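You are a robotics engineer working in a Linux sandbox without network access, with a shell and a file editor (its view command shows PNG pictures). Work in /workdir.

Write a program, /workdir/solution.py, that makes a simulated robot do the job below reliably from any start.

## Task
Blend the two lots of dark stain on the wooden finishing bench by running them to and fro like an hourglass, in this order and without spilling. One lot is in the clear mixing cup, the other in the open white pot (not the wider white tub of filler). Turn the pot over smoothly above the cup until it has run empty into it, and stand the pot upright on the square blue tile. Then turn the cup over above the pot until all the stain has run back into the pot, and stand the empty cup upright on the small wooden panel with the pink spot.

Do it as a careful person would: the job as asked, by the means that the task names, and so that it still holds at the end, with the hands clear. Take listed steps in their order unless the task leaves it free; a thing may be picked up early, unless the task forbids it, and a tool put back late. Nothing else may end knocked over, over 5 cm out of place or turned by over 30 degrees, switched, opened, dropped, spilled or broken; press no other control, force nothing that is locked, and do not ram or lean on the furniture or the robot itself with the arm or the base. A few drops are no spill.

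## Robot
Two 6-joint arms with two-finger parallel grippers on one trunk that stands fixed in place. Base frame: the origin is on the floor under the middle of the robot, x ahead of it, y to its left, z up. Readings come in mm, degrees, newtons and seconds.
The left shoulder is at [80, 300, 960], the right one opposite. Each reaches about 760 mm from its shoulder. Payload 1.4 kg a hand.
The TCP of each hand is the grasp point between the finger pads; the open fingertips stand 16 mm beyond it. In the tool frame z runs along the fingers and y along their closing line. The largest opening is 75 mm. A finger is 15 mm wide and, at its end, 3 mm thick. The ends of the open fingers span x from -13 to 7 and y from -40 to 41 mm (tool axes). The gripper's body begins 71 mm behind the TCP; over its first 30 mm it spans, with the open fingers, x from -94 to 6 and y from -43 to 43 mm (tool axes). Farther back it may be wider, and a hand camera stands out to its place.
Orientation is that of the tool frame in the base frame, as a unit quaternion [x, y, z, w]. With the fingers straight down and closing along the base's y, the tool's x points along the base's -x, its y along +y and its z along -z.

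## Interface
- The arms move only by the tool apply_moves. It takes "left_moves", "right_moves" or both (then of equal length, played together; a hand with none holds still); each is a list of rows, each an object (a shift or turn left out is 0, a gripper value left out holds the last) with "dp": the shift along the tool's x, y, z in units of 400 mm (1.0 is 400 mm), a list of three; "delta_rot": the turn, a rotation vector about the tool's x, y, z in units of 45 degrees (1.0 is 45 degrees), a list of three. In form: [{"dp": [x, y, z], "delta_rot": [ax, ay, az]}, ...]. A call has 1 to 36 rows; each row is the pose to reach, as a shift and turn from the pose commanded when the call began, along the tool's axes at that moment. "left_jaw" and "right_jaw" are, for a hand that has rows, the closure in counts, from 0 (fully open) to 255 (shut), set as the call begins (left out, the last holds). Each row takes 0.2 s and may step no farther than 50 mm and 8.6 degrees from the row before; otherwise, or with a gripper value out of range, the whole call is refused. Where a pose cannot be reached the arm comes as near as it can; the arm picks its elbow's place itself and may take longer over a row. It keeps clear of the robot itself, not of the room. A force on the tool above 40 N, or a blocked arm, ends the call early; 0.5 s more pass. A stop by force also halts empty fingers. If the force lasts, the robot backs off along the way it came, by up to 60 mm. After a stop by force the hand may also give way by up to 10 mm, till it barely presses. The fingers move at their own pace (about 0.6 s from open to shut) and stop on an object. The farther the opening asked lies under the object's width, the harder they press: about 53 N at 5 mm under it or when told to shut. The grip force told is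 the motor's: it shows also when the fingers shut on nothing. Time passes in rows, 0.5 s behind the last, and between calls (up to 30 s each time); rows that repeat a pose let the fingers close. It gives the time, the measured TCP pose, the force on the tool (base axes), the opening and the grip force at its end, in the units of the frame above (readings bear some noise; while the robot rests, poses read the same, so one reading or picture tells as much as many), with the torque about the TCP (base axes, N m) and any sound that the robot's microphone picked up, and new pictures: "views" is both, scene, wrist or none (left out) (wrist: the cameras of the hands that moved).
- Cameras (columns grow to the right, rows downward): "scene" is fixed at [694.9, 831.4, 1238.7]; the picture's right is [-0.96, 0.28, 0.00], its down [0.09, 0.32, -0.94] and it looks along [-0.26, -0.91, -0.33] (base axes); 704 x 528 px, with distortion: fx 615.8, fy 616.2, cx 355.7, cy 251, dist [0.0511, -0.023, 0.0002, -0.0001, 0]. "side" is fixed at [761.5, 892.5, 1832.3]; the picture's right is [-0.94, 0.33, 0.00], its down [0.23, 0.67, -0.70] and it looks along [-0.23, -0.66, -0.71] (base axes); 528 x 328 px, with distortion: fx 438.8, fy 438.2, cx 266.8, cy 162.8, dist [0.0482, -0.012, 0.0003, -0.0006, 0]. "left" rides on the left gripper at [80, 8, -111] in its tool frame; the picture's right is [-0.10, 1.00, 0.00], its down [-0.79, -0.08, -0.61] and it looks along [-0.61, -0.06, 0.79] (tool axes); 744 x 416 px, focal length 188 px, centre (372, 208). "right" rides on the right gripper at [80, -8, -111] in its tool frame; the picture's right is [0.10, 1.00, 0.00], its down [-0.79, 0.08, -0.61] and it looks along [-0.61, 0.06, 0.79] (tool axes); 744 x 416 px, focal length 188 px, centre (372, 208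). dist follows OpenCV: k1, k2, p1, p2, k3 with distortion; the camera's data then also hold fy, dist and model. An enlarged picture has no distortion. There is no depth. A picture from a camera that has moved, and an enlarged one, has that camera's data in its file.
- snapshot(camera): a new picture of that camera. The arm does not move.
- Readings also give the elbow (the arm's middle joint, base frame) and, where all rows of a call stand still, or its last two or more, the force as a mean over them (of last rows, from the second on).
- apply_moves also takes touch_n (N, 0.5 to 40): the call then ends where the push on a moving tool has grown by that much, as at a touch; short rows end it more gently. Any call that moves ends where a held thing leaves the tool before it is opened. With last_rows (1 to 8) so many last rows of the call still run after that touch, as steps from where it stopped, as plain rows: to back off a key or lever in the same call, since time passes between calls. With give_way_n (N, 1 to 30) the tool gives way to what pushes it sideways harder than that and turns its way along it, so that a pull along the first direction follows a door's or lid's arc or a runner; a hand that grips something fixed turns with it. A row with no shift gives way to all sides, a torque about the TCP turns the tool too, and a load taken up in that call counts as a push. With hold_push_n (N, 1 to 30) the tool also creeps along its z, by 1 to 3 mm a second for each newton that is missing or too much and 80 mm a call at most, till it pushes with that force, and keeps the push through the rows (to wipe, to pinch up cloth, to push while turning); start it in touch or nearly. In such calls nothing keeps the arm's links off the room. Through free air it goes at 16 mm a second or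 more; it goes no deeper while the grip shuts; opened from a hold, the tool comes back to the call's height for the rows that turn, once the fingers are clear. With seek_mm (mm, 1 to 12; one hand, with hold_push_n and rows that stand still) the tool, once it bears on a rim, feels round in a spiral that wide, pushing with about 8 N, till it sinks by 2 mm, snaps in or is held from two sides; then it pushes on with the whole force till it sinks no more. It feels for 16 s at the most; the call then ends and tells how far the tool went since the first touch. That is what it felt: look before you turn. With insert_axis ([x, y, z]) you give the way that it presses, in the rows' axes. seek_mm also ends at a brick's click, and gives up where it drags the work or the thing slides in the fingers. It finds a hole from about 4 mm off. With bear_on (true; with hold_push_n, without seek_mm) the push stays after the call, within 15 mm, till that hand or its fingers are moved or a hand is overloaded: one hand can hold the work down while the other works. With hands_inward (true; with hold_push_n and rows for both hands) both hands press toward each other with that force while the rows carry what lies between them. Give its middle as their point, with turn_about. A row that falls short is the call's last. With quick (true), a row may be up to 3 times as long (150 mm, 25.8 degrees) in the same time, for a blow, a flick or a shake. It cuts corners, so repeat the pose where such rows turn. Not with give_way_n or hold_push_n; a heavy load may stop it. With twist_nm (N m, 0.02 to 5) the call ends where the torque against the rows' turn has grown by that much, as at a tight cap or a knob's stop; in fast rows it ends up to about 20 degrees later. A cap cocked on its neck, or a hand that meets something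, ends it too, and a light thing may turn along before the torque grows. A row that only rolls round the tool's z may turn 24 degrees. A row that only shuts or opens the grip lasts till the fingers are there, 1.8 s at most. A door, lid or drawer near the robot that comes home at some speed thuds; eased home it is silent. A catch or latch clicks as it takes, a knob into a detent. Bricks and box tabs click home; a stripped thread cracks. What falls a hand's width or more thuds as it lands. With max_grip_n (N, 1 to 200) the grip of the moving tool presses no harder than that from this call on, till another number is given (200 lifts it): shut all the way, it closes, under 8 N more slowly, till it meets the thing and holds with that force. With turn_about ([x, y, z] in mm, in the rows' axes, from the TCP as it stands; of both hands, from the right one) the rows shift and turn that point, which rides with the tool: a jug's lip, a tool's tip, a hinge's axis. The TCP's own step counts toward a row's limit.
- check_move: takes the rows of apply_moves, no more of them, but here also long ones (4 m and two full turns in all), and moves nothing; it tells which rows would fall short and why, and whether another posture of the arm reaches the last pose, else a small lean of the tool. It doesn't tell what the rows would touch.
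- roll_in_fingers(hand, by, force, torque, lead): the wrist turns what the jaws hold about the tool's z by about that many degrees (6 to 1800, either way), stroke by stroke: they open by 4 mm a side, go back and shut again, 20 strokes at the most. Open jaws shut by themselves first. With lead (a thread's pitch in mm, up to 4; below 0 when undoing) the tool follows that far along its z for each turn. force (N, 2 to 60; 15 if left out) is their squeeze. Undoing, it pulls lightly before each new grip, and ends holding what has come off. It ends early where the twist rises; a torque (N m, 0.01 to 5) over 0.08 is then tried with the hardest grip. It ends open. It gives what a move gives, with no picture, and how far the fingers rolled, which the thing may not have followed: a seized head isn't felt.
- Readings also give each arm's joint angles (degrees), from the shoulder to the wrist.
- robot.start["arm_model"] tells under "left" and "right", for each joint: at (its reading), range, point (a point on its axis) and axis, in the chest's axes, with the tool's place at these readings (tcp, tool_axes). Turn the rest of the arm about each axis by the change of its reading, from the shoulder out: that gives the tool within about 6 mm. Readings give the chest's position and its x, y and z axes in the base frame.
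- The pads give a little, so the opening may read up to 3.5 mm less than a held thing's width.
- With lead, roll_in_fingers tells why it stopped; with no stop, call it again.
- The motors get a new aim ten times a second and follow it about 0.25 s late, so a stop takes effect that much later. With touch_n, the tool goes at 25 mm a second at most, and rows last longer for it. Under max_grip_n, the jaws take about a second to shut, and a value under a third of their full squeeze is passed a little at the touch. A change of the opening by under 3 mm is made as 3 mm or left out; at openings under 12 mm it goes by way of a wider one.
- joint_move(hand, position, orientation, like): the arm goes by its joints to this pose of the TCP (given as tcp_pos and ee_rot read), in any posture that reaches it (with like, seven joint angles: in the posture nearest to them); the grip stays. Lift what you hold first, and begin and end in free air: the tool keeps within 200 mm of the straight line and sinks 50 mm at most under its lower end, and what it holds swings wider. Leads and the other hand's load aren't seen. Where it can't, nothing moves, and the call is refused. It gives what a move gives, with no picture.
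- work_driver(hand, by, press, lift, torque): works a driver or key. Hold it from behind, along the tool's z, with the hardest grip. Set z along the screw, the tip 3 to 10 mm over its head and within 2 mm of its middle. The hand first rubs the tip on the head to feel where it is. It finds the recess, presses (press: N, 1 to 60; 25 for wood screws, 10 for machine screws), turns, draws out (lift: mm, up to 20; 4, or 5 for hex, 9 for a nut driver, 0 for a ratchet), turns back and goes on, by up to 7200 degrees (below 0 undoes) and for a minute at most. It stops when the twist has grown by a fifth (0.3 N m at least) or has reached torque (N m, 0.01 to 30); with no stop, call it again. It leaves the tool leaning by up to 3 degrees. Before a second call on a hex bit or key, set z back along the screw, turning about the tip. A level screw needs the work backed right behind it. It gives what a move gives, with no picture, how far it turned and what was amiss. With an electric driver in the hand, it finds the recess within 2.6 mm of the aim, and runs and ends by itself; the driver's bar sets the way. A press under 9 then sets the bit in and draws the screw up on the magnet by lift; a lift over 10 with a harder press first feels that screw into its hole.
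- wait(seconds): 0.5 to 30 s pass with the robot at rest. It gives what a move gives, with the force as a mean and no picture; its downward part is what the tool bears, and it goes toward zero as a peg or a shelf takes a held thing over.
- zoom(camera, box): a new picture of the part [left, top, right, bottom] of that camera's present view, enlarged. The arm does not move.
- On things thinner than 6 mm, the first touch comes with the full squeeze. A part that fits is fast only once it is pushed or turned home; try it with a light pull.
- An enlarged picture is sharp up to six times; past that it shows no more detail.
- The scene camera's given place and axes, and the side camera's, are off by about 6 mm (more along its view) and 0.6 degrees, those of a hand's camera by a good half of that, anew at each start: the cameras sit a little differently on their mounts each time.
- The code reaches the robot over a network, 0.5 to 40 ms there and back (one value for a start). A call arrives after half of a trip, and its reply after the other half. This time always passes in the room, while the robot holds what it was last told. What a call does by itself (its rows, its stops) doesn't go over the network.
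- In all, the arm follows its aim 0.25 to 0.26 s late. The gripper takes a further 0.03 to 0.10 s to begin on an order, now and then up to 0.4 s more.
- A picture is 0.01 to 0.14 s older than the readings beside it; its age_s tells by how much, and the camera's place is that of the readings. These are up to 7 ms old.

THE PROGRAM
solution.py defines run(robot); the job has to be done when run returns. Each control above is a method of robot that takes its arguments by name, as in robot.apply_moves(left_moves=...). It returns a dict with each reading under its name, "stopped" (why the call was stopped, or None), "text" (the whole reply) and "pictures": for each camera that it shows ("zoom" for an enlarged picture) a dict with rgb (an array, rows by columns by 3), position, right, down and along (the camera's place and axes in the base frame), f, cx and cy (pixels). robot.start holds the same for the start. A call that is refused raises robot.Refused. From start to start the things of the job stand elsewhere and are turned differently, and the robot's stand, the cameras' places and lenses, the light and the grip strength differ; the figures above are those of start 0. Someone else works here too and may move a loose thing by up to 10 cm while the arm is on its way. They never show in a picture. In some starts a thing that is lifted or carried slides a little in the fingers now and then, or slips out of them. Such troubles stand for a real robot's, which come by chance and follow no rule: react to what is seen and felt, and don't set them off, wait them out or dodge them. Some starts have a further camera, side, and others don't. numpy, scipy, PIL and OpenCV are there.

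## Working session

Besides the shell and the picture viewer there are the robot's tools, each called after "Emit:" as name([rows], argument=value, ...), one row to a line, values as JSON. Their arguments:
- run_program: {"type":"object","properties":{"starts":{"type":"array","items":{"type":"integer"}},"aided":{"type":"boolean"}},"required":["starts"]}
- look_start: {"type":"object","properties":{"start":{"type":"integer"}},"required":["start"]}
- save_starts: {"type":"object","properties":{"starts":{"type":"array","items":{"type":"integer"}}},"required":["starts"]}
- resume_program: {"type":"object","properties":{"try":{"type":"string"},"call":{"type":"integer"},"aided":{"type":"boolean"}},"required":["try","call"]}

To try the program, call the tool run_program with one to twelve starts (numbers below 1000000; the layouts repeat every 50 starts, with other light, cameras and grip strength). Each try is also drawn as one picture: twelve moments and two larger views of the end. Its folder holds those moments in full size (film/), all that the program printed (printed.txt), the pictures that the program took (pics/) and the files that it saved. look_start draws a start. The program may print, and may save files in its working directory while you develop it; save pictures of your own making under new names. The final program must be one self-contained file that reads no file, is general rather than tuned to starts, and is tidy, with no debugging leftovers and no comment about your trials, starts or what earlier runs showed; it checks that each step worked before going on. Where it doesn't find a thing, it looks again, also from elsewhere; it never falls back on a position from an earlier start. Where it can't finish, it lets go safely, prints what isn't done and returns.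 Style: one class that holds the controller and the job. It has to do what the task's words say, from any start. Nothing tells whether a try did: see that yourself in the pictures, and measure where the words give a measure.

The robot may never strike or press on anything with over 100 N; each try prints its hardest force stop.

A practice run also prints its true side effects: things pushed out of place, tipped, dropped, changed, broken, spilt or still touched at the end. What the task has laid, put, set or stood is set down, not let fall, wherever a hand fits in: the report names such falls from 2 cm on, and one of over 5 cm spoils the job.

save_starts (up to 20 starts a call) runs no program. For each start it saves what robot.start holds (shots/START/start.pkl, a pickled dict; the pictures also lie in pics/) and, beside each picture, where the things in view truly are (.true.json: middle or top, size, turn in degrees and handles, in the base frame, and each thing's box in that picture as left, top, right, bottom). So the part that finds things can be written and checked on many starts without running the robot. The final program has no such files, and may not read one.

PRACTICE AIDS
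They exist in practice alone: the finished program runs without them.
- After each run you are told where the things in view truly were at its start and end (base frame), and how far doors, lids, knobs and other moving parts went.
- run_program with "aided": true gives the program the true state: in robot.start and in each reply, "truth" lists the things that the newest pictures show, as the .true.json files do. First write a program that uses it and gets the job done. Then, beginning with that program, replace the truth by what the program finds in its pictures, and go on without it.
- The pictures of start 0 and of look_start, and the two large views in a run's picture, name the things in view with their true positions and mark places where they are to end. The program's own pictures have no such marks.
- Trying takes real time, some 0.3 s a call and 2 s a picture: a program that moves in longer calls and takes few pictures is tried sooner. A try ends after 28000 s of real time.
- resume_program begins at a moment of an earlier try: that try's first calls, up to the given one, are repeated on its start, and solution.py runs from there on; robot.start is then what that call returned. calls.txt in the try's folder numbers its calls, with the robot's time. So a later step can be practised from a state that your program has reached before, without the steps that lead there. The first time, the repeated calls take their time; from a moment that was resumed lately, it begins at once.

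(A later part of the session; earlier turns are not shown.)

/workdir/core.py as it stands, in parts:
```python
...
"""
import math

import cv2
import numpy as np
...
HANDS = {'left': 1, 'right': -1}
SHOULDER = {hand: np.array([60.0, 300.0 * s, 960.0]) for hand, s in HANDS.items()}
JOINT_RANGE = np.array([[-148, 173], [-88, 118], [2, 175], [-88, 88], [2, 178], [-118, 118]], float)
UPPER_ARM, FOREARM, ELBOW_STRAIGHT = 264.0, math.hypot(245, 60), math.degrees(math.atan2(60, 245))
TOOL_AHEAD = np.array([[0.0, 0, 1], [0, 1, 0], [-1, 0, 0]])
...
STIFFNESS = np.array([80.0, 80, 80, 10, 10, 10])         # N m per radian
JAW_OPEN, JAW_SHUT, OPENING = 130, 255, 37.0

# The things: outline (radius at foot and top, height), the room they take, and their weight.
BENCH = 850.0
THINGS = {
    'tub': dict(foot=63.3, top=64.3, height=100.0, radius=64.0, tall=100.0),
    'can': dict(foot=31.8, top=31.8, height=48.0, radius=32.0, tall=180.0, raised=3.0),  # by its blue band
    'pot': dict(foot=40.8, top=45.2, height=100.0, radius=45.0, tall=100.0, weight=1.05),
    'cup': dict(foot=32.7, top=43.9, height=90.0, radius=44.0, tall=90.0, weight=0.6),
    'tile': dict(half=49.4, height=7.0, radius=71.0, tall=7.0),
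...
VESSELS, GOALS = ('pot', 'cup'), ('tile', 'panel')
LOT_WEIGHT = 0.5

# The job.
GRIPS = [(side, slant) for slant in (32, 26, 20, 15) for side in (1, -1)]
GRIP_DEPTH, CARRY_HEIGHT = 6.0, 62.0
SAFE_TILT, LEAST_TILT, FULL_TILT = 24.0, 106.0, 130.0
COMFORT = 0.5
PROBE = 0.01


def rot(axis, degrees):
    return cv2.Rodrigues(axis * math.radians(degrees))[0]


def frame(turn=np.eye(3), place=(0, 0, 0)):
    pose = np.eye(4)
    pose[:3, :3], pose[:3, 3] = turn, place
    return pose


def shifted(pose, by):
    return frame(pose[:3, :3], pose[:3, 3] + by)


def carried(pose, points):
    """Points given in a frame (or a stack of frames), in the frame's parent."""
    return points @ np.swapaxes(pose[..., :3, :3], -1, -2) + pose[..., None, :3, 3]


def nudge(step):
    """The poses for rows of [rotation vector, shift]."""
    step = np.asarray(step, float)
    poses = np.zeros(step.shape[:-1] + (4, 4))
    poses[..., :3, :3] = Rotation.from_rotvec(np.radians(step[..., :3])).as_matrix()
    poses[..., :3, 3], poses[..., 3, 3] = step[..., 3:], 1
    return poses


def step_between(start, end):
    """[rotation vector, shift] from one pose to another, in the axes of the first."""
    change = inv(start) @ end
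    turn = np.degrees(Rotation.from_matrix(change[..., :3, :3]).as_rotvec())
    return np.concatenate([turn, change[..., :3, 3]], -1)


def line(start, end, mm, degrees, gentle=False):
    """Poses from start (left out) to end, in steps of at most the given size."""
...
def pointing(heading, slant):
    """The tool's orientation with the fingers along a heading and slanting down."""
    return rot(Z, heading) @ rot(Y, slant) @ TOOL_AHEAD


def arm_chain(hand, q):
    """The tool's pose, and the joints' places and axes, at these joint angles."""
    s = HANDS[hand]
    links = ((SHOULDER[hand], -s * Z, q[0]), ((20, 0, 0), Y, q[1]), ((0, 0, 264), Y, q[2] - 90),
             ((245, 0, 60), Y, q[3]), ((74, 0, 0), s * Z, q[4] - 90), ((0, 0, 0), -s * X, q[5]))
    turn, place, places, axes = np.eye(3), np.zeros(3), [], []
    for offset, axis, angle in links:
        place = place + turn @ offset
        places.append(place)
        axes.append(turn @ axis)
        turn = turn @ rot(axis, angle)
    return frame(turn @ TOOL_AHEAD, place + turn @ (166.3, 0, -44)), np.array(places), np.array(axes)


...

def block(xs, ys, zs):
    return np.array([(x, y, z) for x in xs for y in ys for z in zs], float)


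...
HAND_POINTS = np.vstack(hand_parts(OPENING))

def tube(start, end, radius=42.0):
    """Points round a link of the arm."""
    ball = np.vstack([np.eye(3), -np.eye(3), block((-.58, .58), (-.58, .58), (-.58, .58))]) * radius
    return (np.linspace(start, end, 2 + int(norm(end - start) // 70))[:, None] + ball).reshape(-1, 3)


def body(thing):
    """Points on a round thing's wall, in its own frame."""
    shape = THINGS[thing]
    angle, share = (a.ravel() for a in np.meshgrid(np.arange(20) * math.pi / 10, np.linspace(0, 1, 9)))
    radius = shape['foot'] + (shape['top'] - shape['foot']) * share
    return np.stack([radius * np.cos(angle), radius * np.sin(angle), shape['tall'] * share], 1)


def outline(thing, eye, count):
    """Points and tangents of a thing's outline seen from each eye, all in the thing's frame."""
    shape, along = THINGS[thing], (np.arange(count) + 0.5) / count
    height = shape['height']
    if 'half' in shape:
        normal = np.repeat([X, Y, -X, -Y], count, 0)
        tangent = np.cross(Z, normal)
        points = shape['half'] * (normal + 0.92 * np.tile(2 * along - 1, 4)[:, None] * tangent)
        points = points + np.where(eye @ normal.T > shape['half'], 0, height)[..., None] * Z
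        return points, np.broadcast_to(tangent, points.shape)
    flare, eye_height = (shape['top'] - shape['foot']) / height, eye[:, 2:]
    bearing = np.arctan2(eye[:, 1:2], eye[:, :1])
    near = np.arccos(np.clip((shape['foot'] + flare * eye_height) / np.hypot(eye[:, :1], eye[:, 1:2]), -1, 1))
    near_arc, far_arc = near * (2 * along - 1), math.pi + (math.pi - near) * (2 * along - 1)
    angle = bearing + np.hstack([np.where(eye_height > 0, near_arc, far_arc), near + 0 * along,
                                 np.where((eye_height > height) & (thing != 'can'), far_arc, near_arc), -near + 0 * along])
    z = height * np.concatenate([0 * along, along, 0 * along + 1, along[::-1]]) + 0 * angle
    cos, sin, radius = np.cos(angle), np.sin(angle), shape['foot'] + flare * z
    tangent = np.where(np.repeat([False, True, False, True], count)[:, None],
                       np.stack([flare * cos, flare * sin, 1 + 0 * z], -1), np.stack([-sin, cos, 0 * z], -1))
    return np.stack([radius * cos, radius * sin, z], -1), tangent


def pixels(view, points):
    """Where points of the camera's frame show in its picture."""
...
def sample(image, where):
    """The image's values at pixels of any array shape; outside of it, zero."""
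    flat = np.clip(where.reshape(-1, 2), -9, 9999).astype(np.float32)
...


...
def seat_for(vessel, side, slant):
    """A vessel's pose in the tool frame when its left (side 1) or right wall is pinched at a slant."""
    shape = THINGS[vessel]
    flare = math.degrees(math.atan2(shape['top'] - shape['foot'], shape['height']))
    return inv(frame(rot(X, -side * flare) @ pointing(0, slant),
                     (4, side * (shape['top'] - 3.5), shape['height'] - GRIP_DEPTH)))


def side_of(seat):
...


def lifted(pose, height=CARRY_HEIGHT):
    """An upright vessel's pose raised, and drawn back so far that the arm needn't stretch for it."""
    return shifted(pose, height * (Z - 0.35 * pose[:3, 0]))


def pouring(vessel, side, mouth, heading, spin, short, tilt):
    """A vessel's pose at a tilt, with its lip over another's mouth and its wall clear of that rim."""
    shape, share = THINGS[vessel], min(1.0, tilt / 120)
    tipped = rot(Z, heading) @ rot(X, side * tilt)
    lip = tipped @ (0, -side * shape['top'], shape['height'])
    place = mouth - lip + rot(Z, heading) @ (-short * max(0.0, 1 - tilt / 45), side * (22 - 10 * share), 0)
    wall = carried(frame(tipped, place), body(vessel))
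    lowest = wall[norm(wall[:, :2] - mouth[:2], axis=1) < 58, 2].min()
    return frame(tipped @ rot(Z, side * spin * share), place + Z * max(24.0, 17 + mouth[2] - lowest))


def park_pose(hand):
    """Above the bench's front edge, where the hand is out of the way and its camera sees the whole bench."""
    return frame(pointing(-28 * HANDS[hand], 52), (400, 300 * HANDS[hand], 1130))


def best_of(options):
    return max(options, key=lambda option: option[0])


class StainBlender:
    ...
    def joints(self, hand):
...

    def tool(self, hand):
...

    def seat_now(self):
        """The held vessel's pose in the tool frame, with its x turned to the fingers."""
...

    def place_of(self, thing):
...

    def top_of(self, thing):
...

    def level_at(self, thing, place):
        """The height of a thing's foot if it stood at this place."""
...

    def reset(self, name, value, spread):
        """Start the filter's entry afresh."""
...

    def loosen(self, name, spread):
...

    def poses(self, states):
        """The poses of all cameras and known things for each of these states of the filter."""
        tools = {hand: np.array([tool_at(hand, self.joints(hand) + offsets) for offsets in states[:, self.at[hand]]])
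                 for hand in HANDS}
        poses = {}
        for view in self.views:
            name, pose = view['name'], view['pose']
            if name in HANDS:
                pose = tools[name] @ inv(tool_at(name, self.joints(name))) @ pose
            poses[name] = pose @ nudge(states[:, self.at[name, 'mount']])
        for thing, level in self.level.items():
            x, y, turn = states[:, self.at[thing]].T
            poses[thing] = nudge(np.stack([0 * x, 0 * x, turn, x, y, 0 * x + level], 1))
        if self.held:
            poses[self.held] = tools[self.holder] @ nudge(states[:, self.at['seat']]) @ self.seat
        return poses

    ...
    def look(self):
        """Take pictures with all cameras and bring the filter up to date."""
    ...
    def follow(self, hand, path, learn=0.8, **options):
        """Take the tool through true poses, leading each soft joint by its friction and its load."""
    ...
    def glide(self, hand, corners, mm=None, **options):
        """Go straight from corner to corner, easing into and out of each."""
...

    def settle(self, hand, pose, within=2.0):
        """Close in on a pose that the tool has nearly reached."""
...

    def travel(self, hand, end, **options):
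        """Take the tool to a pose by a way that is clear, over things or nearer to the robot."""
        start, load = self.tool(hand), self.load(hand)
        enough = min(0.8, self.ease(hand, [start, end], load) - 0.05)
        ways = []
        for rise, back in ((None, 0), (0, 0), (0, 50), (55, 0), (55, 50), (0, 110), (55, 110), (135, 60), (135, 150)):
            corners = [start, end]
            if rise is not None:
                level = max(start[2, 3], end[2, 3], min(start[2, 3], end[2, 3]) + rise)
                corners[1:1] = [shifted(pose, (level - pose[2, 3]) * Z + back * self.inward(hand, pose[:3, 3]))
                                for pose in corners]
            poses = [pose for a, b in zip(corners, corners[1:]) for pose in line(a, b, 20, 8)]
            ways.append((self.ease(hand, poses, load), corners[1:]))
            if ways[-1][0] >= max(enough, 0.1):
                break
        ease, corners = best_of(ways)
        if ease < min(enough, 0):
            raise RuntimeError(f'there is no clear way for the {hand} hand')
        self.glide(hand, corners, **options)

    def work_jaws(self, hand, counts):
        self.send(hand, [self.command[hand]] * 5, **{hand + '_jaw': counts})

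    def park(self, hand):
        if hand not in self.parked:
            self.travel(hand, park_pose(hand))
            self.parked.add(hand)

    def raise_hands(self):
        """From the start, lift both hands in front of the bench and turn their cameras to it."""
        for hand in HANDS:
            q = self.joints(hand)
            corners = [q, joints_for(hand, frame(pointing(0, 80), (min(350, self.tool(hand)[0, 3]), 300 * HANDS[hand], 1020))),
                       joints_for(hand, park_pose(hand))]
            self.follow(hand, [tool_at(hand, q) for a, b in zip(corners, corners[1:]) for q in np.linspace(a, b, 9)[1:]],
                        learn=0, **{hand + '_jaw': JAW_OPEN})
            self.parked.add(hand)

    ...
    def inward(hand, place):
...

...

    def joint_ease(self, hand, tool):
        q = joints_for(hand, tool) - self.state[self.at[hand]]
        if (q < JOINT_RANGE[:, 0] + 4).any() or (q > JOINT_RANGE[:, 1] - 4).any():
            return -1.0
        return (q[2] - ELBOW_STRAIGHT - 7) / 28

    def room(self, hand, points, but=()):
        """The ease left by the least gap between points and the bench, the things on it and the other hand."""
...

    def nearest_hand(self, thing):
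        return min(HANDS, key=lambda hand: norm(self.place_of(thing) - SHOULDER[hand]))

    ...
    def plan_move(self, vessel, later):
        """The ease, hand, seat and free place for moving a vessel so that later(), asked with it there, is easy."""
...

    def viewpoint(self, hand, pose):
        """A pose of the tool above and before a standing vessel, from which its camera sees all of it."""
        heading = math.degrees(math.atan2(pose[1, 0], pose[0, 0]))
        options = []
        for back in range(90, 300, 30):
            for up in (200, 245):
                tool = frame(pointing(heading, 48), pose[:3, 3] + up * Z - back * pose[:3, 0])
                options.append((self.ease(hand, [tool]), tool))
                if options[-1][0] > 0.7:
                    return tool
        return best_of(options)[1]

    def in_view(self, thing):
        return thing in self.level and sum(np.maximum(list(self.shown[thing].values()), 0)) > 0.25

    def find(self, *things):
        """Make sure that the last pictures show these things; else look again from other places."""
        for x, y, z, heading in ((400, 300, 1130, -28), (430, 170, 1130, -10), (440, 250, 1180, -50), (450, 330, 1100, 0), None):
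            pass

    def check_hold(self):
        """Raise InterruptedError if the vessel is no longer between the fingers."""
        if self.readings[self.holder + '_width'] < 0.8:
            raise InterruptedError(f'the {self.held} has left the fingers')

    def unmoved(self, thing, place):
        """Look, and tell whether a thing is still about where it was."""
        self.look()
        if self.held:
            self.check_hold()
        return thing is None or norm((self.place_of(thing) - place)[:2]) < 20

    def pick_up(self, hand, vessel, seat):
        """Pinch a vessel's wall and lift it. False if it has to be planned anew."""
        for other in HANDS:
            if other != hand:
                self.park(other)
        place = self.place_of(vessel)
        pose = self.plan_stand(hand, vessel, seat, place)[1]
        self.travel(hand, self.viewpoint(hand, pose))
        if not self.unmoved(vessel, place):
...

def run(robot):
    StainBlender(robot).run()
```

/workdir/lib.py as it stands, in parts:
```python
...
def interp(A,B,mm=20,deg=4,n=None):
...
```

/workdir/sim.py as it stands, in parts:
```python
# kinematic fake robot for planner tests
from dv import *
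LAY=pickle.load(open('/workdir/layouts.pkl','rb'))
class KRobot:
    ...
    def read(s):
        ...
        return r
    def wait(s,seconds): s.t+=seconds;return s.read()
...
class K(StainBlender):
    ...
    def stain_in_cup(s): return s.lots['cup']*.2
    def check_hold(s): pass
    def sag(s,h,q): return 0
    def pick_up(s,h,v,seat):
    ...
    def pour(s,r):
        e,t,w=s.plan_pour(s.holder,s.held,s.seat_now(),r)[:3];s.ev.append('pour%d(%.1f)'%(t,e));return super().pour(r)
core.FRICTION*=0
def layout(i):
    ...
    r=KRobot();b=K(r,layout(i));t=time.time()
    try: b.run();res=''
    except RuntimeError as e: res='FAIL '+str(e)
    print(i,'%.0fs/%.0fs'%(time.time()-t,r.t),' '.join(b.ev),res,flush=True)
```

View /workdir/v/can.png

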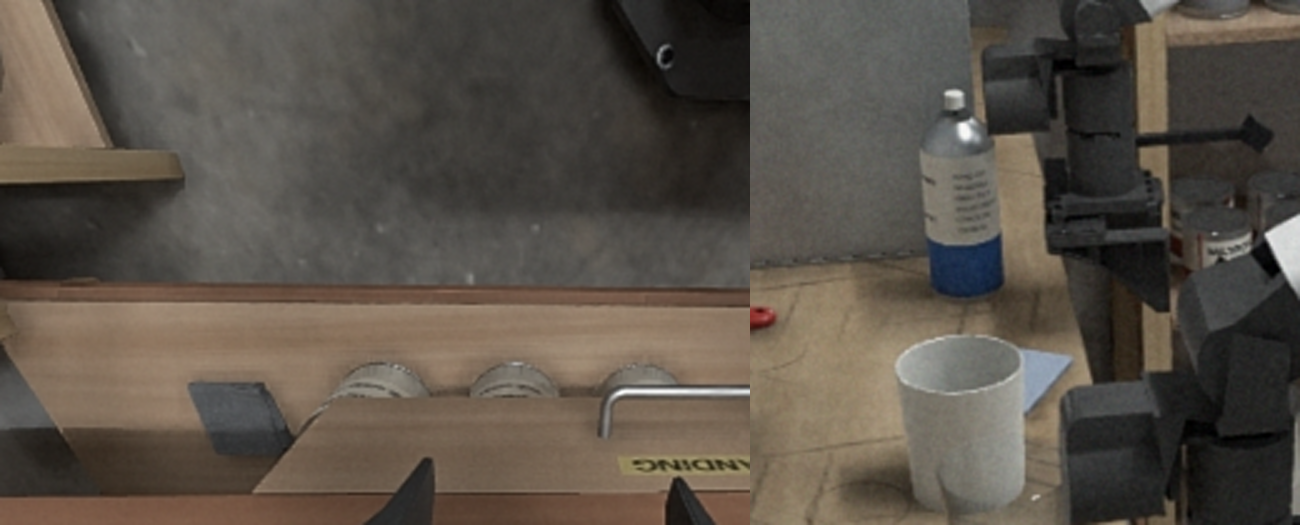

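```bash
cd /workdir; python3 - <<'E'
s=open('core.py').read()
def between(a,b):
    i=s.index(a);return s[i:s.index(b,i)]
def swap(a,b,new):
    global s
    i=s.index(a);j=s.index(b,i) if b else len(s);s=s[:i]+new+s[j:]

s=s.replace("""    'can': dict(foot=31.8, top=31.8, height=48.0, radius=32.0, tall=180.0, raised=3.0),  # by its blue band""",
"""    'can': dict(foot=31.8, top=31.8, height=48.0, radius=32.0, tall=148.0, raised=3.0),  # by its blue band""")
swap("# The job.\n","def shifted",'''# The job.
GRIP_DEPTH = {44: 12.0, 38: 9.0, 32: 6.0, 26: 4.5, 20: 3.0, 15: 2.0}  # below the rim, by the fingers' slant
GRIP_FAVOUR = {44: 1.0, 38: 0.97, 32: 0.9, 26: 0.65, 20: 0.4, 15: 0.2}
CARRY_HEIGHT = 62.0
SAFE_TILT, LEAST_TILT, FULL_TILT = 24.0, 106.0, 130.0
COMFORT = 0.5
PROBE = 0.01


def rot(axis, degrees):
    """The turn about an axis by an angle, or by each of an array of angles."""
    x, y, z = axis
    cross, angle = np.array([[0, -z, y], [z, 0, -x], [-y, x, 0]]), np.radians(degrees)[..., None, None]
    return np.eye(3) + np.sin(angle) * cross + (1 - np.cos(angle)) * (cross @ cross)


def frame(turn, place):
    pose = np.zeros(np.broadcast_shapes(np.shape(turn)[:-2], np.shape(place)[:-1]) + (4, 4))
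    pose[..., :3, :3], pose[..., :3, 3], pose[..., 3, 3] = turn, place, 1
    return pose


''')
swap("def shifted","def carried",'''def shifted(pose, by):
    return frame(pose[..., :3, :3], pose[..., :3, 3] + by)


''')
swap("def nudge","def step_between",'''def nudge(step):
    """The poses for rows of [rotation vector, shift]."""
    return frame(Rotation.from_rotvec(np.radians(step[..., :3])).as_matrix(), step[..., 3:])


''')
swap("def arm_chain","def block",'''def arm_chain(hand, angles):
    """The tool's pose, and the joints' places and axes, at these joint angles (or rows of them)."""
    s, q = HANDS[hand], np.moveaxis(angles, -1, 0)
    links = ((SHOULDER[hand], -s * Z, q[0]), ((20, 0, 0), Y, q[1]), ((0, 0, 264), Y, q[2] - 90),
             ((245, 0, 60), Y, q[3]), ((74, 0, 0), s * Z, q[4] - 90), ((0, 0, 0), -s * X, q[5]))
    turn, place, places, axes = rot(Z, 0 * q[0]), 0, [], []
    for offset, axis, angle in links:
        place = place + turn @ offset
        places.append(place)
        axes.append(turn @ axis)
        turn = turn @ rot(axis, angle)
    return frame(turn @ TOOL_AHEAD, place + turn @ (166.3, 0, -44)), np.stack(places, -2), np.stack(axes, -2)


def tool_at(hand, angles):
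    return arm_chain(hand, angles)[0]


def joints_for(hand, tool):
    """The joint angles for a pose of the tool (or a stack of poses); out of reach, with the elbow straight."""
    s, turn = HANDS[hand], tool[..., :3, :3]
    x, y, z = np.moveaxis(tool[..., :3, 3] - turn @ (44, 0, 166.3) - SHOULDER[hand], -1, 0)
    swing = np.arctan2(y, x)
    rest = rot(Z, -np.degrees(swing)) @ turn @ TOOL_AHEAD.T
    pitch, yaw = np.arctan2(-rest[..., 2, 0], rest[..., 0, 0]), np.arcsin(np.clip(rest[..., 1, 0], -1, 1))
    roll = np.arctan2(-rest[..., 1, 2], rest[..., 1, 1])
    out, up = np.hypot(x, y) - 20 - 74 * np.cos(pitch), z + 74 * np.sin(pitch)
    bend = np.arccos(np.clip((out ** 2 + up ** 2 - UPPER_ARM ** 2 - FOREARM ** 2) / (2 * UPPER_ARM * FOREARM), -1, 1))
    lean = np.arctan2(out, up) - np.arctan2(FOREARM * np.sin(bend), UPPER_ARM + FOREARM * np.cos(bend))
    angles = np.degrees(np.stack([-s * swing, lean, bend, pitch - lean - bend, s * yaw, -s * roll], -1))
    return angles + (0, 0, ELBOW_STRAIGHT, 90 - ELBOW_STRAIGHT, 90, 0)


''')
swap("def body","def outline",'''def body(thing):
    """Points on a round thing's wall, in its own frame."""
    shape = THINGS[thing]
    angle, share = (a.ravel() for a in np.meshgrid(np.arange(16) * math.pi / 8, np.linspace(0, 1, 6)))
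    radius = shape['foot'] + (shape['top'] - shape['foot']) * share
    return np.stack([radius * np.cos(angle), radius * np.sin(angle), shape['tall'] * share], 1)


''')
s=s.replace("shape['height'] - GRIP_DEPTH)))","shape['height'] - GRIP_DEPTH[slant])))")
swap("def lifted","def park_pose",'''def lifted(pose, height=CARRY_HEIGHT):
    """An upright vessel's pose raised, and drawn back so far that the arm needn't stretch for it."""
    return shifted(pose, height * (Z - 0.35 * pose[..., :3, 0]))


def pouring(vessel, side, mouth, way, tilt):
    """A vessel's pose at a tilt, with its lip over another's mouth and its wall clear of that rim.

    The way of pouring is the heading that the vessel turns about, its spin round its own axis, how far short
    of the mouth it begins, and its extra height. Each may be an array, as may the tilt.
    """
    heading, spin, short, rise, tilt = np.broadcast_arrays(*way, tilt)
    shape, share, ahead = THINGS[vessel], np.minimum(1.0, tilt / 120), rot(Z, heading)
    tipped = ahead @ rot(X, side * tilt)
    place = (mouth - tipped @ (0, -side * shape['top'], shape['height'])
             - ahead[..., 0] * (short * np.maximum(0.0, 1 - tilt / 45))[..., None]
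             + ahead[..., 1] * (side * (22 - 10 * share))[..., None])
    wall = carried(frame(tipped, place), body(vessel)) - mouth
    lowest = (wall[..., 2] + 1.5 * np.maximum(0, norm(wall[..., :2], axis=-1) - 54)).min(-1)
    lift = np.maximum(24.0 + rise, 17 - lowest)
    return frame(tipped @ rot(Z, side * spin * share), place + lift[..., None] * Z)


''')
s=s.replace("""        tools = {hand: np.array([tool_at(hand, self.joints(hand) + offsets) for offsets in states[:, self.at[hand]]])
                 for hand in HANDS}
""","""        tools = {hand: tool_at(hand, self.joints(hand) + states[:, self.at[hand]]) for hand in HANDS}
""")
swap("    def travel(","    def work_jaws",'''    def travel(self, hand, end):
        self.glide(hand, self.route(hand, self.tool(hand), end))

''')
swap("    def joint_ease","    def nearest_hand",'''    def room(self, points, hand, but=()):
        """The least gap between points and the bench, the things on it, the wall past them and the other hand."""
        other = park_pose('left' if hand == 'right' else 'right')[:3, 3]
        posts = [(other[:2] - (35, 0), 100, other[2] - 30, 2000)]
        posts += [(self.place_of(thing), THINGS[thing]['radius'], BENCH, self.top_of(thing)[2])
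                  for thing in self.level if thing != self.held and thing not in but]
        x, y, z = np.moveaxis(points, -1, 0)
        gaps = [z - BENCH]
        if 'can' in self.level:
            can = self.place_of('can')
            posts.append((can, CAN_NECK, BENCH, BENCH + CAN_HEIGHT))
            gaps.append(np.maximum(y - can[1] + WALL_PAST_CAN, can[0] - WALL_PAST_CAN - x))
        for middle, radius, low, high in posts:
            beside, above = np.hypot(x - middle[0], y - middle[1]) - radius, np.maximum(low - z, z - high)
            gaps.append(np.where((beside > 0) & (above > 0), np.hypot(beside, above), np.maximum(beside, above)))
        return np.min(gaps, 0).min(-1)

    def ease(self, hand, tools, load=None, but=(), load_but=()):
        """The ease of each of these poses of the tool, with a load given as points in the tool frame."""
        true_angles = joints_for(hand, tools)
        q = true_angles - self.state[self.at[hand]]
        reach = np.minimum((q[..., 2] - ELBOW_STRAIGHT - 7) / 28,
                           (np.minimum(q - JOINT_RANGE[:, 0], JOINT_RANGE[:, 1] - q).min(-1) - 3) / 2)
        gap = np.minimum(self.room(carried(tools, HAND_POINTS), hand, but),
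                         self.room(WRIST_BALLS @ arm_chain(hand, true_angles)[1], hand, but) - LINK_RADIUS)
        if load is not None:
            gap = np.minimum(gap, self.room(carried(tools, load), hand, but + load_but))
        return np.minimum(1.0, np.minimum(reach, (gap - 4) / 24))

    def route(self, hand, start, end):
        """The corners of a short and clear way for the tool, over things or round them."""
        load, ends = self.load(hand), np.array([start, end])
        lacks = 1 - self.ease(hand, ends, load)

        def leg(a, b):
            tools = np.array([a] + line(a, b, 14, 6))
            near = np.maximum(0, 1 - norm(tools[:, None, :3, 3] - ends[:, :3, 3], axis=-1) / 120)
            return (self.ease(hand, tools, load) + (near * lacks).max(1)).min()

        def detours(pose):
            back = self.inward(hand, pose[:3, 3])
            steps = block((0, 50, 110, 170), (0, 60, 130), (0, -60, 60)) @ [Z, back, np.cross(Z, back)]
            return [(ease, corner) for corner in shifted(pose, steps) if (ease := leg(pose, corner)) > 0.2]

        def length(corners):
            return norm(np.diff([pose[:3, 3] for pose in (start, *corners, end)], axis=0), axis=1).sum()

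        best = (leg(start, end), ())
        if best[0] < 0.8:
            pairs = [(min(out, into), (a, b)) for (out, a), (into, b) in product(detours(start), detours(end))]
            for ease, corners in sorted(pairs, key=lambda pair: length(pair[1])):
                if min(ease, 0.8) > best[0]:
                    best = best_of([best, (min(ease, leg(*corners)), corners)])
        if best[0] < 0.2:
            raise RuntimeError(f'there is no clear way for the {hand} hand')
        corners = [start, *best[1], end]
        return [b for a, b in zip(corners, corners[1:]) if not np.allclose(a, b)] or [end]

    def plan_stand(self, hand, vessel, seat, place):
        """The ease and the best pose for taking or standing a vessel at a place."""
        offsets = np.arange(-48, 49, 6)
        poses = frame(rot(Z, self.heading(hand, place, side_of(seat)) + offsets), place)
        ease = np.minimum(self.ease(hand, poses @ inv(seat), but=(vessel,)),
                          self.ease(hand, lifted(poses) @ inv(seat), carried(seat, body(vessel)), (vessel,)))
        ease -= 0.004 * np.abs(offsets * ease)
        return ease.max(), poses[ease.argmax()]

    def plan_pour(self, hand, vessel, seat, receiver):
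        """The ease of pouring into a receiver, the last tilt, and the way to do it (see pouring)."""
        side, mouth = side_of(seat), self.top_of(receiver)
        short = np.clip(norm((mouth - SHOULDER[hand])[:2]) - 590, 0, 50)
        tilts = np.concatenate([np.arange(0, LEAST_TILT - 10, 16), np.arange(LEAST_TILT, FULL_TILT + 1, 4)])
        ways = np.array(list(product(self.heading(hand, mouth, side) + np.arange(-40, 41, 10), (0, -14, -28),
                                     [short], (0, 15))))
        tools = pouring(vessel, side, mouth, ways.T[..., None], tilts) @ inv(seat)
        ease = self.ease(hand, tools, carried(seat, body(vessel)), (vessel,), (receiver,))
        ease = np.minimum.accumulate(ease, 1)[:, tilts >= LEAST_TILT]
        tilts = tilts[tilts >= LEAST_TILT]
        favour = np.interp(tilts, (LEAST_TILT, 116, FULL_TILT), (0.5, 0.9, 1)) * (1 - ways[:, 3:] / 75)
        ease -= np.abs(ease) * (1 - favour)
        way, tilt = np.unravel_index(ease.argmax(), ease.shape)
        return ease.max(), tilts[tilt], ways[way]

    def plan_grip(self, hand, vessel, places, receiver=None):
        """The ease and the best seat for standing a vessel at all these places and pouring into a receiver."""
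        best = (0.0, None)
        for (slant, favour), side in product(GRIP_FAVOUR.items(), (1, -1)):
            seat, ease = seat_for(vessel, side, slant), 1.0
            for place in places:
                if ease * favour > best[0]:
                    ease = min(ease, self.plan_stand(hand, vessel, seat, place)[0])
            if receiver and ease * favour > best[0]:
                ease = min(ease, self.plan_pour(hand, vessel, seat, receiver)[0])
            best = best_of([best, (ease * favour, seat)])
        return best

''')
s=s.replace("import math\n","import math\nfrom itertools import product\n")
s=s.replace("JAW_OPEN, JAW_SHUT, OPENING = 130, 255, 37.0\n","""JAW_OPEN, JAW_SHUT, OPENING = 130, 255, 37.0
LINK_RADIUS = 42.0
WRIST_BALLS = np.array([[0, 0, a, b, 1 - a - b, 0] for a, b in ((0.3, 0.7), (0.15, 0.85), (0, 1), (0, 0.5), (0, 0))])
""")
s=s.replace("def tube(start, end, radius=42.0):","def tube(start, end):").replace("(-.58, .58))]) * radius","(-.58, .58))]) * LINK_RADIUS")
s=s.replace("LOT_WEIGHT = 0.5\n","LOT_WEIGHT = 0.5\nCAN_NECK, CAN_HEIGHT, WALL_PAST_CAN = 14.0, 186.0, 85.0\n")

swap("    def viewpoint(","def run(robot)",'''    def viewpoint(self, hand, pose):
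        """A pose of the tool above and before a standing vessel, from which its camera sees all of it."""
        steps = block(range(90, 300, 30), (200, 245, 290), (0,))
        tools = frame(pointing(math.degrees(math.atan2(pose[1, 0], pose[0, 0])), 48),
                      pose[:3, 3] + steps @ [-pose[:3, 0], Z, Z])
        return tools[np.minimum(self.ease(hand, tools), 0.8).argmax()]

    def in_view(self, thing):
        return thing in self.shown and sum(self.shown[thing].values()) > 0.3

    def find(self, *things):
        """Make sure that the pictures show these things; else look for them from other places."""
        for (x, y, z, heading), hand in product(LOOKOUTS, HANDS):
            missing = [thing for thing in things if not self.in_view(thing)]
            if not missing:
                return
            for thing in missing:
                if thing in self.level:
                    self.loosen(thing, (20, 20, 10))
            self.park_all(but=hand)
            self.travel(hand, frame(pointing(heading * HANDS[hand], 52), (x, y * HANDS[hand], z)))
            self.look()
        missing = [thing for thing in things if not self.in_view(thing)]
        if missing:
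            raise RuntimeError('not found standing on the bench: ' + ', '.join(missing))

    def holding(self):
        return self.readings[self.holder + '_width'] > 0.8

    def unmoved(self, thing=None, place=None):
        """Look, and tell whether a thing is still about where it was."""
        self.look()
        if self.held and not self.holding():
            raise InterruptedError(f'the {self.held} is not between the fingers')
        return thing is None or norm((self.place_of(thing) - place)[:2]) < 20

    def pick_up(self, hand, vessel, seat):
        """Pinch a vessel's wall and lift it; stop short if it turns out to stand elsewhere."""
        self.park_all(but=hand)
        place = self.place_of(vessel)
        pose = self.plan_stand(hand, vessel, seat, place)[1]
        self.travel(hand, self.viewpoint(hand, pose))
        if not self.unmoved(vessel, place) or not self.in_view(vessel):
            return
        pose[:3, 3] = place = self.place_of(vessel)
        self.travel(hand, lifted(pose, 50) @ inv(seat))
        if not self.unmoved(vessel, place) or not self.in_view(vessel):
            return
        pose[:3, 3] = self.place_of(vessel)
        self.settle(hand, lifted(pose, 42) @ inv(seat), 3.0)
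        self.glide(hand, [pose @ inv(seat)], mm=10)
        self.settle(hand, pose @ inv(seat))
        self.work_jaws(hand, JAW_SHUT)
        self.held, self.holder, self.seat = vessel, hand, inv(self.tool(hand)) @ pose
        self.reset('seat', 0, (3, 3, 3, 3, 3, 3))
        self.unmoved()
        self.glide(hand, [lifted(pose) @ inv(self.seat_now())], mm=12)
        self.unmoved()

    def let_go(self, spread=5):
        """Open the fingers and draw them out; the vessel is taken to stand below where it was held."""
        hand, vessel, pose = self.holder, self.held, self.tool(self.holder) @ self.seat_now()
        self.held = self.holder = None
        self.reset(vessel, (*pose[:2, 3], 0), (spread, spread, 1))
        self.level[vessel] = self.level_at(vessel, pose[:3, 3])
        self.work_jaws(hand, JAW_OPEN)
        self.trailing[hand] *= 0
        self.glide(hand, [shifted(self.tool(hand), 50 * (Z - 0.35 * pose[:3, 0]))], mm=14)
        self.travel(hand, self.viewpoint(hand, frame(pose[:3, :3], self.place_of(vessel))))
        self.look()

    def set_down(self, goal=None, place=None):
        """Stand the held vessel on a goal or a place of the bench; stop short if the goal turns out to be elsewhere."""
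        hand, vessel = self.holder, self.held
        place = self.top_of(goal) if goal else place
        pose = self.plan_stand(hand, vessel, self.seat_now(), place)[1]
        self.travel(hand, lifted(pose) @ inv(self.seat_now()))
        for height in (14, 6):
            if not self.unmoved(goal, place):
                self.glide(hand, [lifted(pose) @ inv(self.seat_now())])
                return
            pose[:3, 3] = place = self.top_of(goal) if goal else place
            self.glide(hand, [shifted(pose, height * Z) @ inv(self.seat_now())], mm=12)
            self.settle(hand, shifted(pose, height * Z) @ inv(self.seat_now()))
        for depth in range(0, 25, 4):
            self.follow(hand, [shifted(pose, (over - depth) * Z) @ inv(self.seat_now()) for over in (2, 0, 0)], learn=0)
            if self.place_of(vessel)[2] > place[2] - depth + 3.5:
                break
        self.let_go()

    def stain_height(self):
        """How high the stain stands in the clear cup: its inside is dark there in every picture that shows it."""
        points, poses = block((-10, 0, 10), (-10, 0, 10), range(6, 90, 4)), self.poses(self.state[None])
        dark, seen = np.ones(len(points), bool), np.zeros(len(points), bool)
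        for view in self.views:
            if view['name'] in self.wood:
                ahead = carried(inv(poses[view['name']][0]) @ poses['cup'][0], points)
                where = pixels(view, ahead)
                in_sight = (ahead[:, 2] > 40) & (sample(view['free']['cup'], where) > norm(ahead, axis=1) - 20)
                dark &= ~in_sight | (sample(view['colours'], where)[:, 1] < self.wood[view['name']][1] - 0.6)
                seen |= in_sight
        return 90 * (dark & seen).mean()

    def pour(self, receiver):
        """Turn the held vessel over above the receiver till it is empty; stop short if that stands elsewhere."""
        hand, vessel, mouth, seat = self.holder, self.held, self.top_of(receiver), self.seat_now()
        _, last_tilt, way = self.plan_pour(hand, vessel, seat, receiver)

        def tipped(*tilts):
            return pouring(vessel, side_of(seat), mouth, way, np.array(tilts)) @ inv(seat)

        self.travel(hand, tipped(0)[0])
        for tilt in (0, SAFE_TILT):
            self.follow(hand, tipped(*np.arange(0, tilt, 3), tilt, tilt))
            if not self.unmoved(receiver, mouth) or not self.in_view(receiver):
                self.follow(hand, tipped(*np.arange(tilt, 0, -3), 0))
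                return
            mouth, seat = self.top_of(receiver), self.seat_now()
            self.settle(hand, tipped(tilt)[0], 3.0)
        while self.ease(hand, tipped(last_tilt))[0] < -0.3 and last_tilt > 100:
            last_tilt -= 1
        pace = np.cumsum(np.minimum(1, np.minimum(np.arange(1, 37), np.arange(36, 0, -1)) / 3))
        self.follow(hand, tipped(*SAFE_TILT + (last_tilt - SAFE_TILT) * pace / pace[-1]), learn=0)
        self.readings = self.robot.wait(seconds=3)
        self.unmoved()
        if (self.tool(hand) @ self.seat_now())[2, 2] < math.cos(math.radians(EMPTY_TILT)):
            self.lots[receiver], self.lots[vessel] = 2, 0
        self.follow(hand, tipped(*np.arange(last_tilt, 0, -4.5), 0, 0))

    # The job.

    def move_aside(self, vessel, later):
        """Stand a vessel on a free place from which later() is easy."""
        ease, hand, seat, place = self.plan_move(vessel, later)
        if ease <= 0:
            raise RuntimeError(f'the {vessel} can be brought to no place from where the job goes on')
        if not self.held:
            self.pick_up(hand, vessel, seat)
        if self.held:
            self.set_down(place=place)

    def empty_into(self, vessel, receiver):
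        """Take one step toward pouring a vessel into the other."""
        hand = self.nearest_hand('tile')

        def stands():
            return [self.place_of(vessel)] + [self.top_of('tile')] * (vessel == 'pot')

        def taking():
            return self.plan_grip(hand, vessel, stands())[0]

        def whole():
            return self.plan_grip(hand, vessel, stands(), receiver)[0]

        def filling():
            return max(self.plan_pour(hand, vessel, seat_for(vessel, side, 32), receiver)[0] for side in (1, -1))

        if self.held:
            if self.in_view(receiver) and self.plan_pour(self.holder, vessel, self.seat_now(), receiver)[0] > 0:
                return self.pour(receiver)
            return self.move_aside(vessel, taking)
        self.find(vessel, receiver)
        ease, seat = self.plan_grip(hand, vessel, stands(), receiver)
        if ease < COMFORT:
            moves = [(vessel, whole)]
            if receiver == 'cup':
                moves += [(receiver, whole), (receiver, filling), (vessel, taking)]
            for thing, later in moves:
                if later() < COMFORT and self.plan_move(thing, later)[0] > 1.3 * max(later(), 0) + 0.05:
                    return self.move_aside(thing, later)
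        if ease <= 0:
            raise RuntimeError(f'the {vessel} cannot be taken and poured from where the things stand')
        self.pick_up(hand, vessel, seat)

    def stand_on(self, vessel, goal):
        """Take one step toward standing a vessel on its goal."""
        hand = self.nearest_hand(goal)

        def plan():
            return self.plan_grip(hand, vessel, [self.place_of(vessel), self.top_of(goal)])

        if self.held:
            ease = self.plan_stand(self.holder, vessel, self.seat_now(), self.top_of(goal))[0]
            if self.in_view(goal) and ease > (0 if hand == self.holder else 0.3):
                return self.set_down(goal)
        else:
            self.find(vessel)
            if not self.stands_on(vessel, goal, 70):
                self.find(goal)
            ease, seat = plan()
            if ease > 0:
                return self.pick_up(hand, vessel, seat)
        self.move_aside(vessel, lambda: plan()[0])

    def stands_on(self, vessel, goal, within=16):
        return (vessel != self.held and vessel in self.level and goal in self.level
                and norm((self.place_of(vessel) - self.place_of(goal))[:2]) < within)

    def steps_left(self):
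        """What is still to do, in its order: each as its words, its method and the things that it is about."""
        steps = [('pour the pot into the cup', self.lots['cup'] == 1, self.empty_into, 'pot', 'cup'),
                 ('stand the pot on the tile', not self.stands_on('pot', 'tile'), self.stand_on, 'pot', 'tile'),
                 ('pour the cup into the pot', self.lots['pot'] < 2, self.empty_into, 'cup', 'pot'),
                 ('stand the cup on the panel', not self.stands_on('cup', 'panel'), self.stand_on, 'cup', 'panel')]
        return [(words, step, things) for words, due, step, *things in steps if due]

    def advance(self):
        """Take the next step of the job; False if the pictures show it all done."""
        steps = [(step, things) for _, step, things in self.steps_left() if self.held in (None, things[0])]
        if steps:
            step, things = steps[0]
            step(*things)
        elif len(self.parked) < len(HANDS):
            self.park_all()
            self.look()
            self.find(*VESSELS)
        else:
            return False
        return True

    def recover(self):
        """After a move that ended early: give up a vessel that has left the fingers, and look."""
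        if self.held and not self.holding():
            self.let_go(spread=25)
        else:
            self.look()

    def give_up(self):
        """Stand a held vessel on the bench and take the hands away, as far as that can be done."""
        try:
            if self.held and self.holding():
                self.move_aside(self.held, lambda: 1.0)
            elif self.held:
                self.let_go()
            self.park_all()
        except (RuntimeError, InterruptedError, self.robot.Refused) as trouble:
            print('The hands could not be cleared:', trouble)

    def run(self):
        try:
            self.raise_hands()
            self.look()
            self.find(*VESSELS, *GOALS)
            interrupted = False
            for _ in range(40):
                try:
                    if interrupted:
                        self.recover()
                    interrupted = False
                    if not self.advance():
                        return print('The stain is blended; the pot stands on the tile and the cup on the panel.')
                except InterruptedError as trouble:
                    print('Interrupted:', trouble)
                    interrupted = True
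            raise RuntimeError('too many attempts have failed')
        except (RuntimeError, InterruptedError, self.robot.Refused) as trouble:
            print('Stopped:', trouble)
            self.give_up()
            print('Not done:', '; '.join(words for words, _, _ in self.steps_left()) or 'the last check')


''')
s=s.replace("SAFE_TILT, LEAST_TILT, FULL_TILT = 24.0, 106.0, 130.0\n","""SAFE_TILT, EMPTY_TILT, LEAST_TILT, FULL_TILT = 24.0, 99.0, 106.0, 130.0
LOOKOUTS = [(400, 300, 1130, -28), (450, 170, 1150, -10), (440, 250, 1190, -50), (460, 330, 1150, 0)]  # x, y, z, heading
""")
swap("    def park(self","    def raise_hands",'''    def park_all(self, but=None):
        for hand in HANDS:
            if hand != but and hand not in self.parked:
                self.travel(hand, park_pose(hand))
                self.parked.add(hand)

''')
open('core.py','w').write(s)
s=open('sim.py').read()
s=s.replace("    def check_hold(s): pass\n","")
s=s.replace("    try: b.run();res=''\n    except RuntimeError as e: res='FAIL '+str(e)\n","    o=io.StringIO()\n    with contextlib.redirect_stdout(o): b.run()\n    res='' if 'blended' in o.getvalue() else 'FAIL '+o.getvalue().replace('\\n',' ')\n")
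s=s.replace("from dv import *","from dv import *\nimport io,contextlib")
s=s.replace("e,t,w=s.plan_pour(s.holder,s.held,s.seat_now(),r)[:3];s.ev.append('pour%d(%.1f)'%(t,e))","e,t,w=s.plan_pour(s.holder,s.held,s.seat_now(),r)[:3];s.ev.append('pour%d%s(%.1f)'%(t,'^'*int(w[3]>0),e))")
open('sim.py','w').write(s)
E
(python3 sim.py $(seq 0 24) > v/s1.txt 2>&1 & python3 sim.py $(seq 25 49) > v/s2.txt 2>&1; wait); cat v/s1.txt v/s2.txt | sed 's/R:/R/g;s/L:/L/g;s/(1.0)//g' | cut -c1-260
```

```text
0 15s/200s Lcup-1/38 >490,-140(0.9) Rpot+1/44(0.9) pour106(0.5) >tile(0.5) Rcup+1/20 pour126(0.5) >490,0 Lcup-1/44 >panel 
1 11s/196s Lcup+1/44 >529,0 Rpot-1/32(0.9) pour118(0.9) >tile(0.9) Rcup-1/32 pour114(0.7) >529,0 Lcup-1/44 >panel 
2 19s/232s Lpot-1/26(0.8) >587,20 Rpot-1/15 pour114(0.5) >tile Lcup+1/44 >579,80 Rcup-1/38 pour118(0.9) >579,80 Lcup-1/44 >panel 
3 1s/166s Rpot+1/26 pour118(0.9) >tile Rcup+1/32 pour114(0.8) >529,0 Lcup+1/44 >panel 
4 21s/195s Lcup+1/44 >560,120 Rpot-1/26 pour110(0.7) >tile Rcup-1/32 pour118(0.9) >560,0 Lcup+1/44 >panel 
5 18s/200s Lcup+1/44 >560,80 Rpot+1/32(0.9) pour114(0.7) >tile Rcup-1/38 pour114(0.3) >560,0 Lcup-1/44 >panel 
6 5s/171s Rpot+1/26 pour110(0.7) >tile Rcup+1/26 pour118(0.9) >529,0 Lcup-1/44 >panel 
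7 13s/201s Lcup+1/44 >484,100 Rpot+1/32(0.9) pour110(0.7) >tile Rcup+1/32 pour118(0.8) >484,0 Lcup-1/44 >panel 
8 7s/196s Lcup+1/44 >529,40 Rpot-1/32(0.8) pour114(0.8) >tile(0.9) Rcup-1/38 pour114(0.6) >529,0 Lcup+1/44 >panel 
9 16s/233s Lcup-1/38 >578,-80 Rcup+1/44 >577,40 Rpot-1/32(0.7) pour114(0.8) >tile(0.8) Rcup+1/20 pour106^(0.2) >610,0 Lcup-1/38 >panel 
10 11s/203s Lcup-1/44 >510,-60 Rpot+1/38(0.9) pour114(0.8) >tile Rcup+1/32 pour118(0.9) >529,0 Lcup+1/44 >panel 
11 18s/196s Lcup+1/44 >559,80 Rpot+1/26 pour118(0.9) >tile Rcup-1/32 pour114(0.4) >529,0 Lcup+1/44 >panel 
12 15s/203s Lcup-1/32(0.9) >579,-140(0.9) Rpot-1/38(0.8) pour114(0.8) >tile(0.9) Rcup-1/32 pour118(0.3) >579,0 Lcup-1/44 >panel 
13 14s/194s Lcup+1/44 >529,120 Rpot+1/26(0.9) pour110(0.7) >tile Rcup-1/38 pour118(0.9) >529,40 Lcup-1/44 >panel 
14 13s/200s Lcup+1/32 >518,-200 Rpot+1/32 pour110(0.7) >tile(0.8) Rcup-1/32 pour122(0.9) >529,20 Lcup+1/44 >panel 
15 12s/195s Lcup-1/44 >529,-100 Rpot+1/32(0.8) pour114(0.6) >tile(0.6) Rcup-1/32 pour118(0.7) >529,0 Lcup-1/44 >panel 
16 14s/202s Lcup-1/26(0.9) >579,-180(0.8) Rpot+1/32 pour114(0.7) >tile(0.5) Rcup-1/26 pour114(0.8) >579,0 Lcup+1/44 >panel 
17 12s/170s Lcup+1/44 >529,0 Rpot-1/38 pour114(0.8) >tile(0.8) Rcup+1/26 pour118(0.9) >panel 
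18 11s/200s Lcup+1/44 >485,0 Rpot-1/32(0.9) pour118(0.9) >tile(0.9) Rcup+1/26 pour118(0.9) >485,0 Lcup+1/44 >panel 
19 10s/7s Lcup-1/26(0.8) FAIL Stopped: there is no clear way for the left hand Not done: pour the pot into the cup; stand the pot on the tile; pour the cup into the pot; stand the cup on the panel 
20 12s/199s Lcup+1/44 >529,60 Rpot-1/32 pour114(0.8) >tile Rcup+1/32 pour118(0.8) >529,0 Lcup-1/44 >panel 
21 1s/165s Rpot+1/32 pour114(0.8) >tile Rcup+1/32 pour114(0.8) >529,0 Lcup+1/44 >panel 
22 13s/197s Lcup-1/38 >529,-120 Rpot+1/32(0.8) pour110(0.7) >tile(0.7) Rcup-1/32 pour118(0.8) >529,0 Lcup+1/44 >panel 
23 2s/166s Rpot+1/32 pour110(0.7) >tile Rcup+1/26 pour118(0.9) >504,0 Lcup+1/44 >panel 
24 12s/196s Lcup+1/38 >579,0 Rpot-1/26 pour118(0.9) >tile(0.9) Rcup-1/26 pour118(0.6) >579,0 Lcup-1/44 >panel 
25 12s/205s Lcup+1/26 >556,-200(0.8) Rpot+1/26 pour114(0.8) >tile Rcup-1/32(0.9) pour114(0.8) >560,0 Lcup+1/44 >panel 
26 11s/196s Lcup+1/38 >579,0 Rpot-1/26 pour118(0.9) >tile Rcup-1/32(0.9) pour118(0.8) >579,40 Lcup+1/44 >panel 
27 21s/233s Lcup-1/44 >529,-60 Lpot+1/44 >537,80 Rpot+1/32 pour114(0.8) >tile(0.6) Rcup+1/20 pour106^(0.2) >529,0 Lcup-1/44 >panel 
28 19s/206s Lcup+1/26(0.9) >640,40 Lcup-1/20(0.3) >580,-200(0.8) Rpot-1/26(0.9) pour114(0.8) >tile(0.9) Rcup-1/26 pour114(0.8) >panel(0.4) 
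29 23s/267s Lcup+1/15(0.4) >603,140(0.7) Lcup-1/32(0.9) >603,-100(0.8) Lpot+1/38 >611,40 Rpot-1/32(0.9) pour118(0.9) >tile(0.9) Rcup+1/26 pour122(0.9) >610,0 Lcup+1/38 >panel 
30 1s/162s Rpot-1/32 pour110(0.7) >tile Rcup+1/32 pour114(0.8) >538,0 Lcup-1/44 >panel 
31 16s/198s Lcup+1/44 >529,40 Rpot+1/32(0.9) pour118(0.9) >tile Rcup-1/38 pour114(0.5) >529,0 Lcup+1/44 >panel 
32 16s/208s Lcup+1/44 >495,80 Rpot-1/32 pour114(0.8) >tile(0.8) Rcup+1/20 pour122(0.8) >495,0 Lcup-1/44 >panel 
33 1s/167s Rpot+1/26 pour110(0.7) >tile Rcup-1/32 pour118(0.6) >557,0 Lcup+1/44 >panel 
34 16s/192s Lcup+1/44 >559,120 Rpot-1/26 pour110(0.7) >tile Rcup-1/38 pour114(0.8) >559,40 Lcup+1/44 >panel 
35 25s/197s Lcup+1/44 >529,120 Rpot+1/26 pour110(0.7) >tile Rcup-1/38 pour114(0.6) >529,0 Lcup+1/44 >panel 
36 11s/200s Lcup+1/44 >544,40 Rpot-1/20 pour122(0.9) >tile(0.9) Rcup+1/26 pour118(0.8) >544,0 Lcup+1/44 >panel 
37 9s/200s Lcup-1/44(0.7) >569,-40 Rpot+1/32 pour118(0.9) >tile Rcup+1/32(0.9) pour114(0.8) >529,0 Lcup-1/44 >panel 
38 10s/196s Lcup+1/44 >529,80 Rpot-1/26(0.7) pour114(0.8) >tile Rcup-1/32 pour118(0.9) >529,0 Lcup+1/44 >panel 
39 15s/170s Lcup+1/38 >529,80 Rpot+1/32(0.9) pour110(0.7) >tile Rcup+1/20 pour122(0.9) >panel(0.4) 
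40 5s/169s Rpot+1/26(0.9) pour118(0.9) >tile(0.9) Rcup+1/20 pour122(0.9) >529,0 Lcup-1/44 >panel 
41 13s/193s Lcup+1/44 >529,80 Rpot-1/32 pour114(0.7) >tile Rcup-1/32 pour118(0.9) >529,0 Lcup+1/44 >panel 
42 9s/202s Lcup+1/44 >529,100 Rpot+1/26(0.9) pour110(0.7) >tile Rcup+1/26 pour118(0.9) >529,0 Lcup-1/44 >panel 
43 10s/193s Lcup+1/44 >500,0 Rpot-1/32 pour118(0.9) >tile Rcup-1/32 pour118(0.9) >500,0 Lcup+1/44 >panel 
44 14s/196s Lcup+1/44 >495,80 Rpot-1/32 pour114(0.8) >tile Rcup-1/32 pour114(0.8) >495,0 Lcup-1/44 >panel 
45 18s/196s Lcup+1/44 >489,80 Rpot-1/32(0.9) pour114(0.8) >tile Rcup-1/32 pour118(0.7) >489,0 Lcup+1/44 >panel 
46 11s/195s Lcup+1/44 >529,40 Rpot-1/32(0.7) pour114(0.8) >tile Rcup-1/38 pour114(0.8) >529,40 Lcup+1/44 >panel 
47 10s/199s Lcup+1/44 >492,60 Rpot+1/38 pour114(0.8) >tile Rcup-1/32 pour118(0.6) >492,0 Lcup-1/44 >panel 
48 14s/196s Lcup+1/32(0.7) >579,20 Rpot-1/32 pour114(0.8) >tile Rcup-1/32 pour118(0.7) >579,0 Lcup-1/44 >panel 
49 11s/208s Lcup+1/44 >529,20 Rpot+1/38 pour114(0.8) >tile(0.9) Rcup+1/20 pour106^(0.1) >529,0 Lcup-1/44 >panel 
```

```bash
cd /workdir; cat > t7.py <<'E'
from sim import *
class D(K):
    def route(s,h,a,b):
        try: return super().route(h,a,b)
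        except RuntimeError:
            print(h,'from',a[:3,3],joints_for(h,a),'to',b[:3,3],joints_for(h,b),s.ease(h,np.array([a,b]),s.load(h)));raise
for i in map(int,sys.argv[1:]): print(layout(i));D(KRobot(),layout(i)).run()
E
python3 t7.py 19
```

```text
{'pot': array([570.,  14.]), 'cup': array([702.,  86.]), 'tub': array([610., 435.]), 'can': array([ 610., -380.]), 'panel': array([628., 278.]), 'tile': array([ 600., -221.])}
left from [ 400.  300. 1130.] [ -6.5   0.8  72.9  73.5  69.6 -28.4] to [ 654.3  162.3 1050. ] [  7.3  58.5  13.8  78.1  58.8 -42.2] [ 1.  -0.2]
Stopped: there is no clear way for the left hand
Not done: pour the pot into the cup; stand the pot on the tile; pour the cup into the pot; stand the cup on the panel
```

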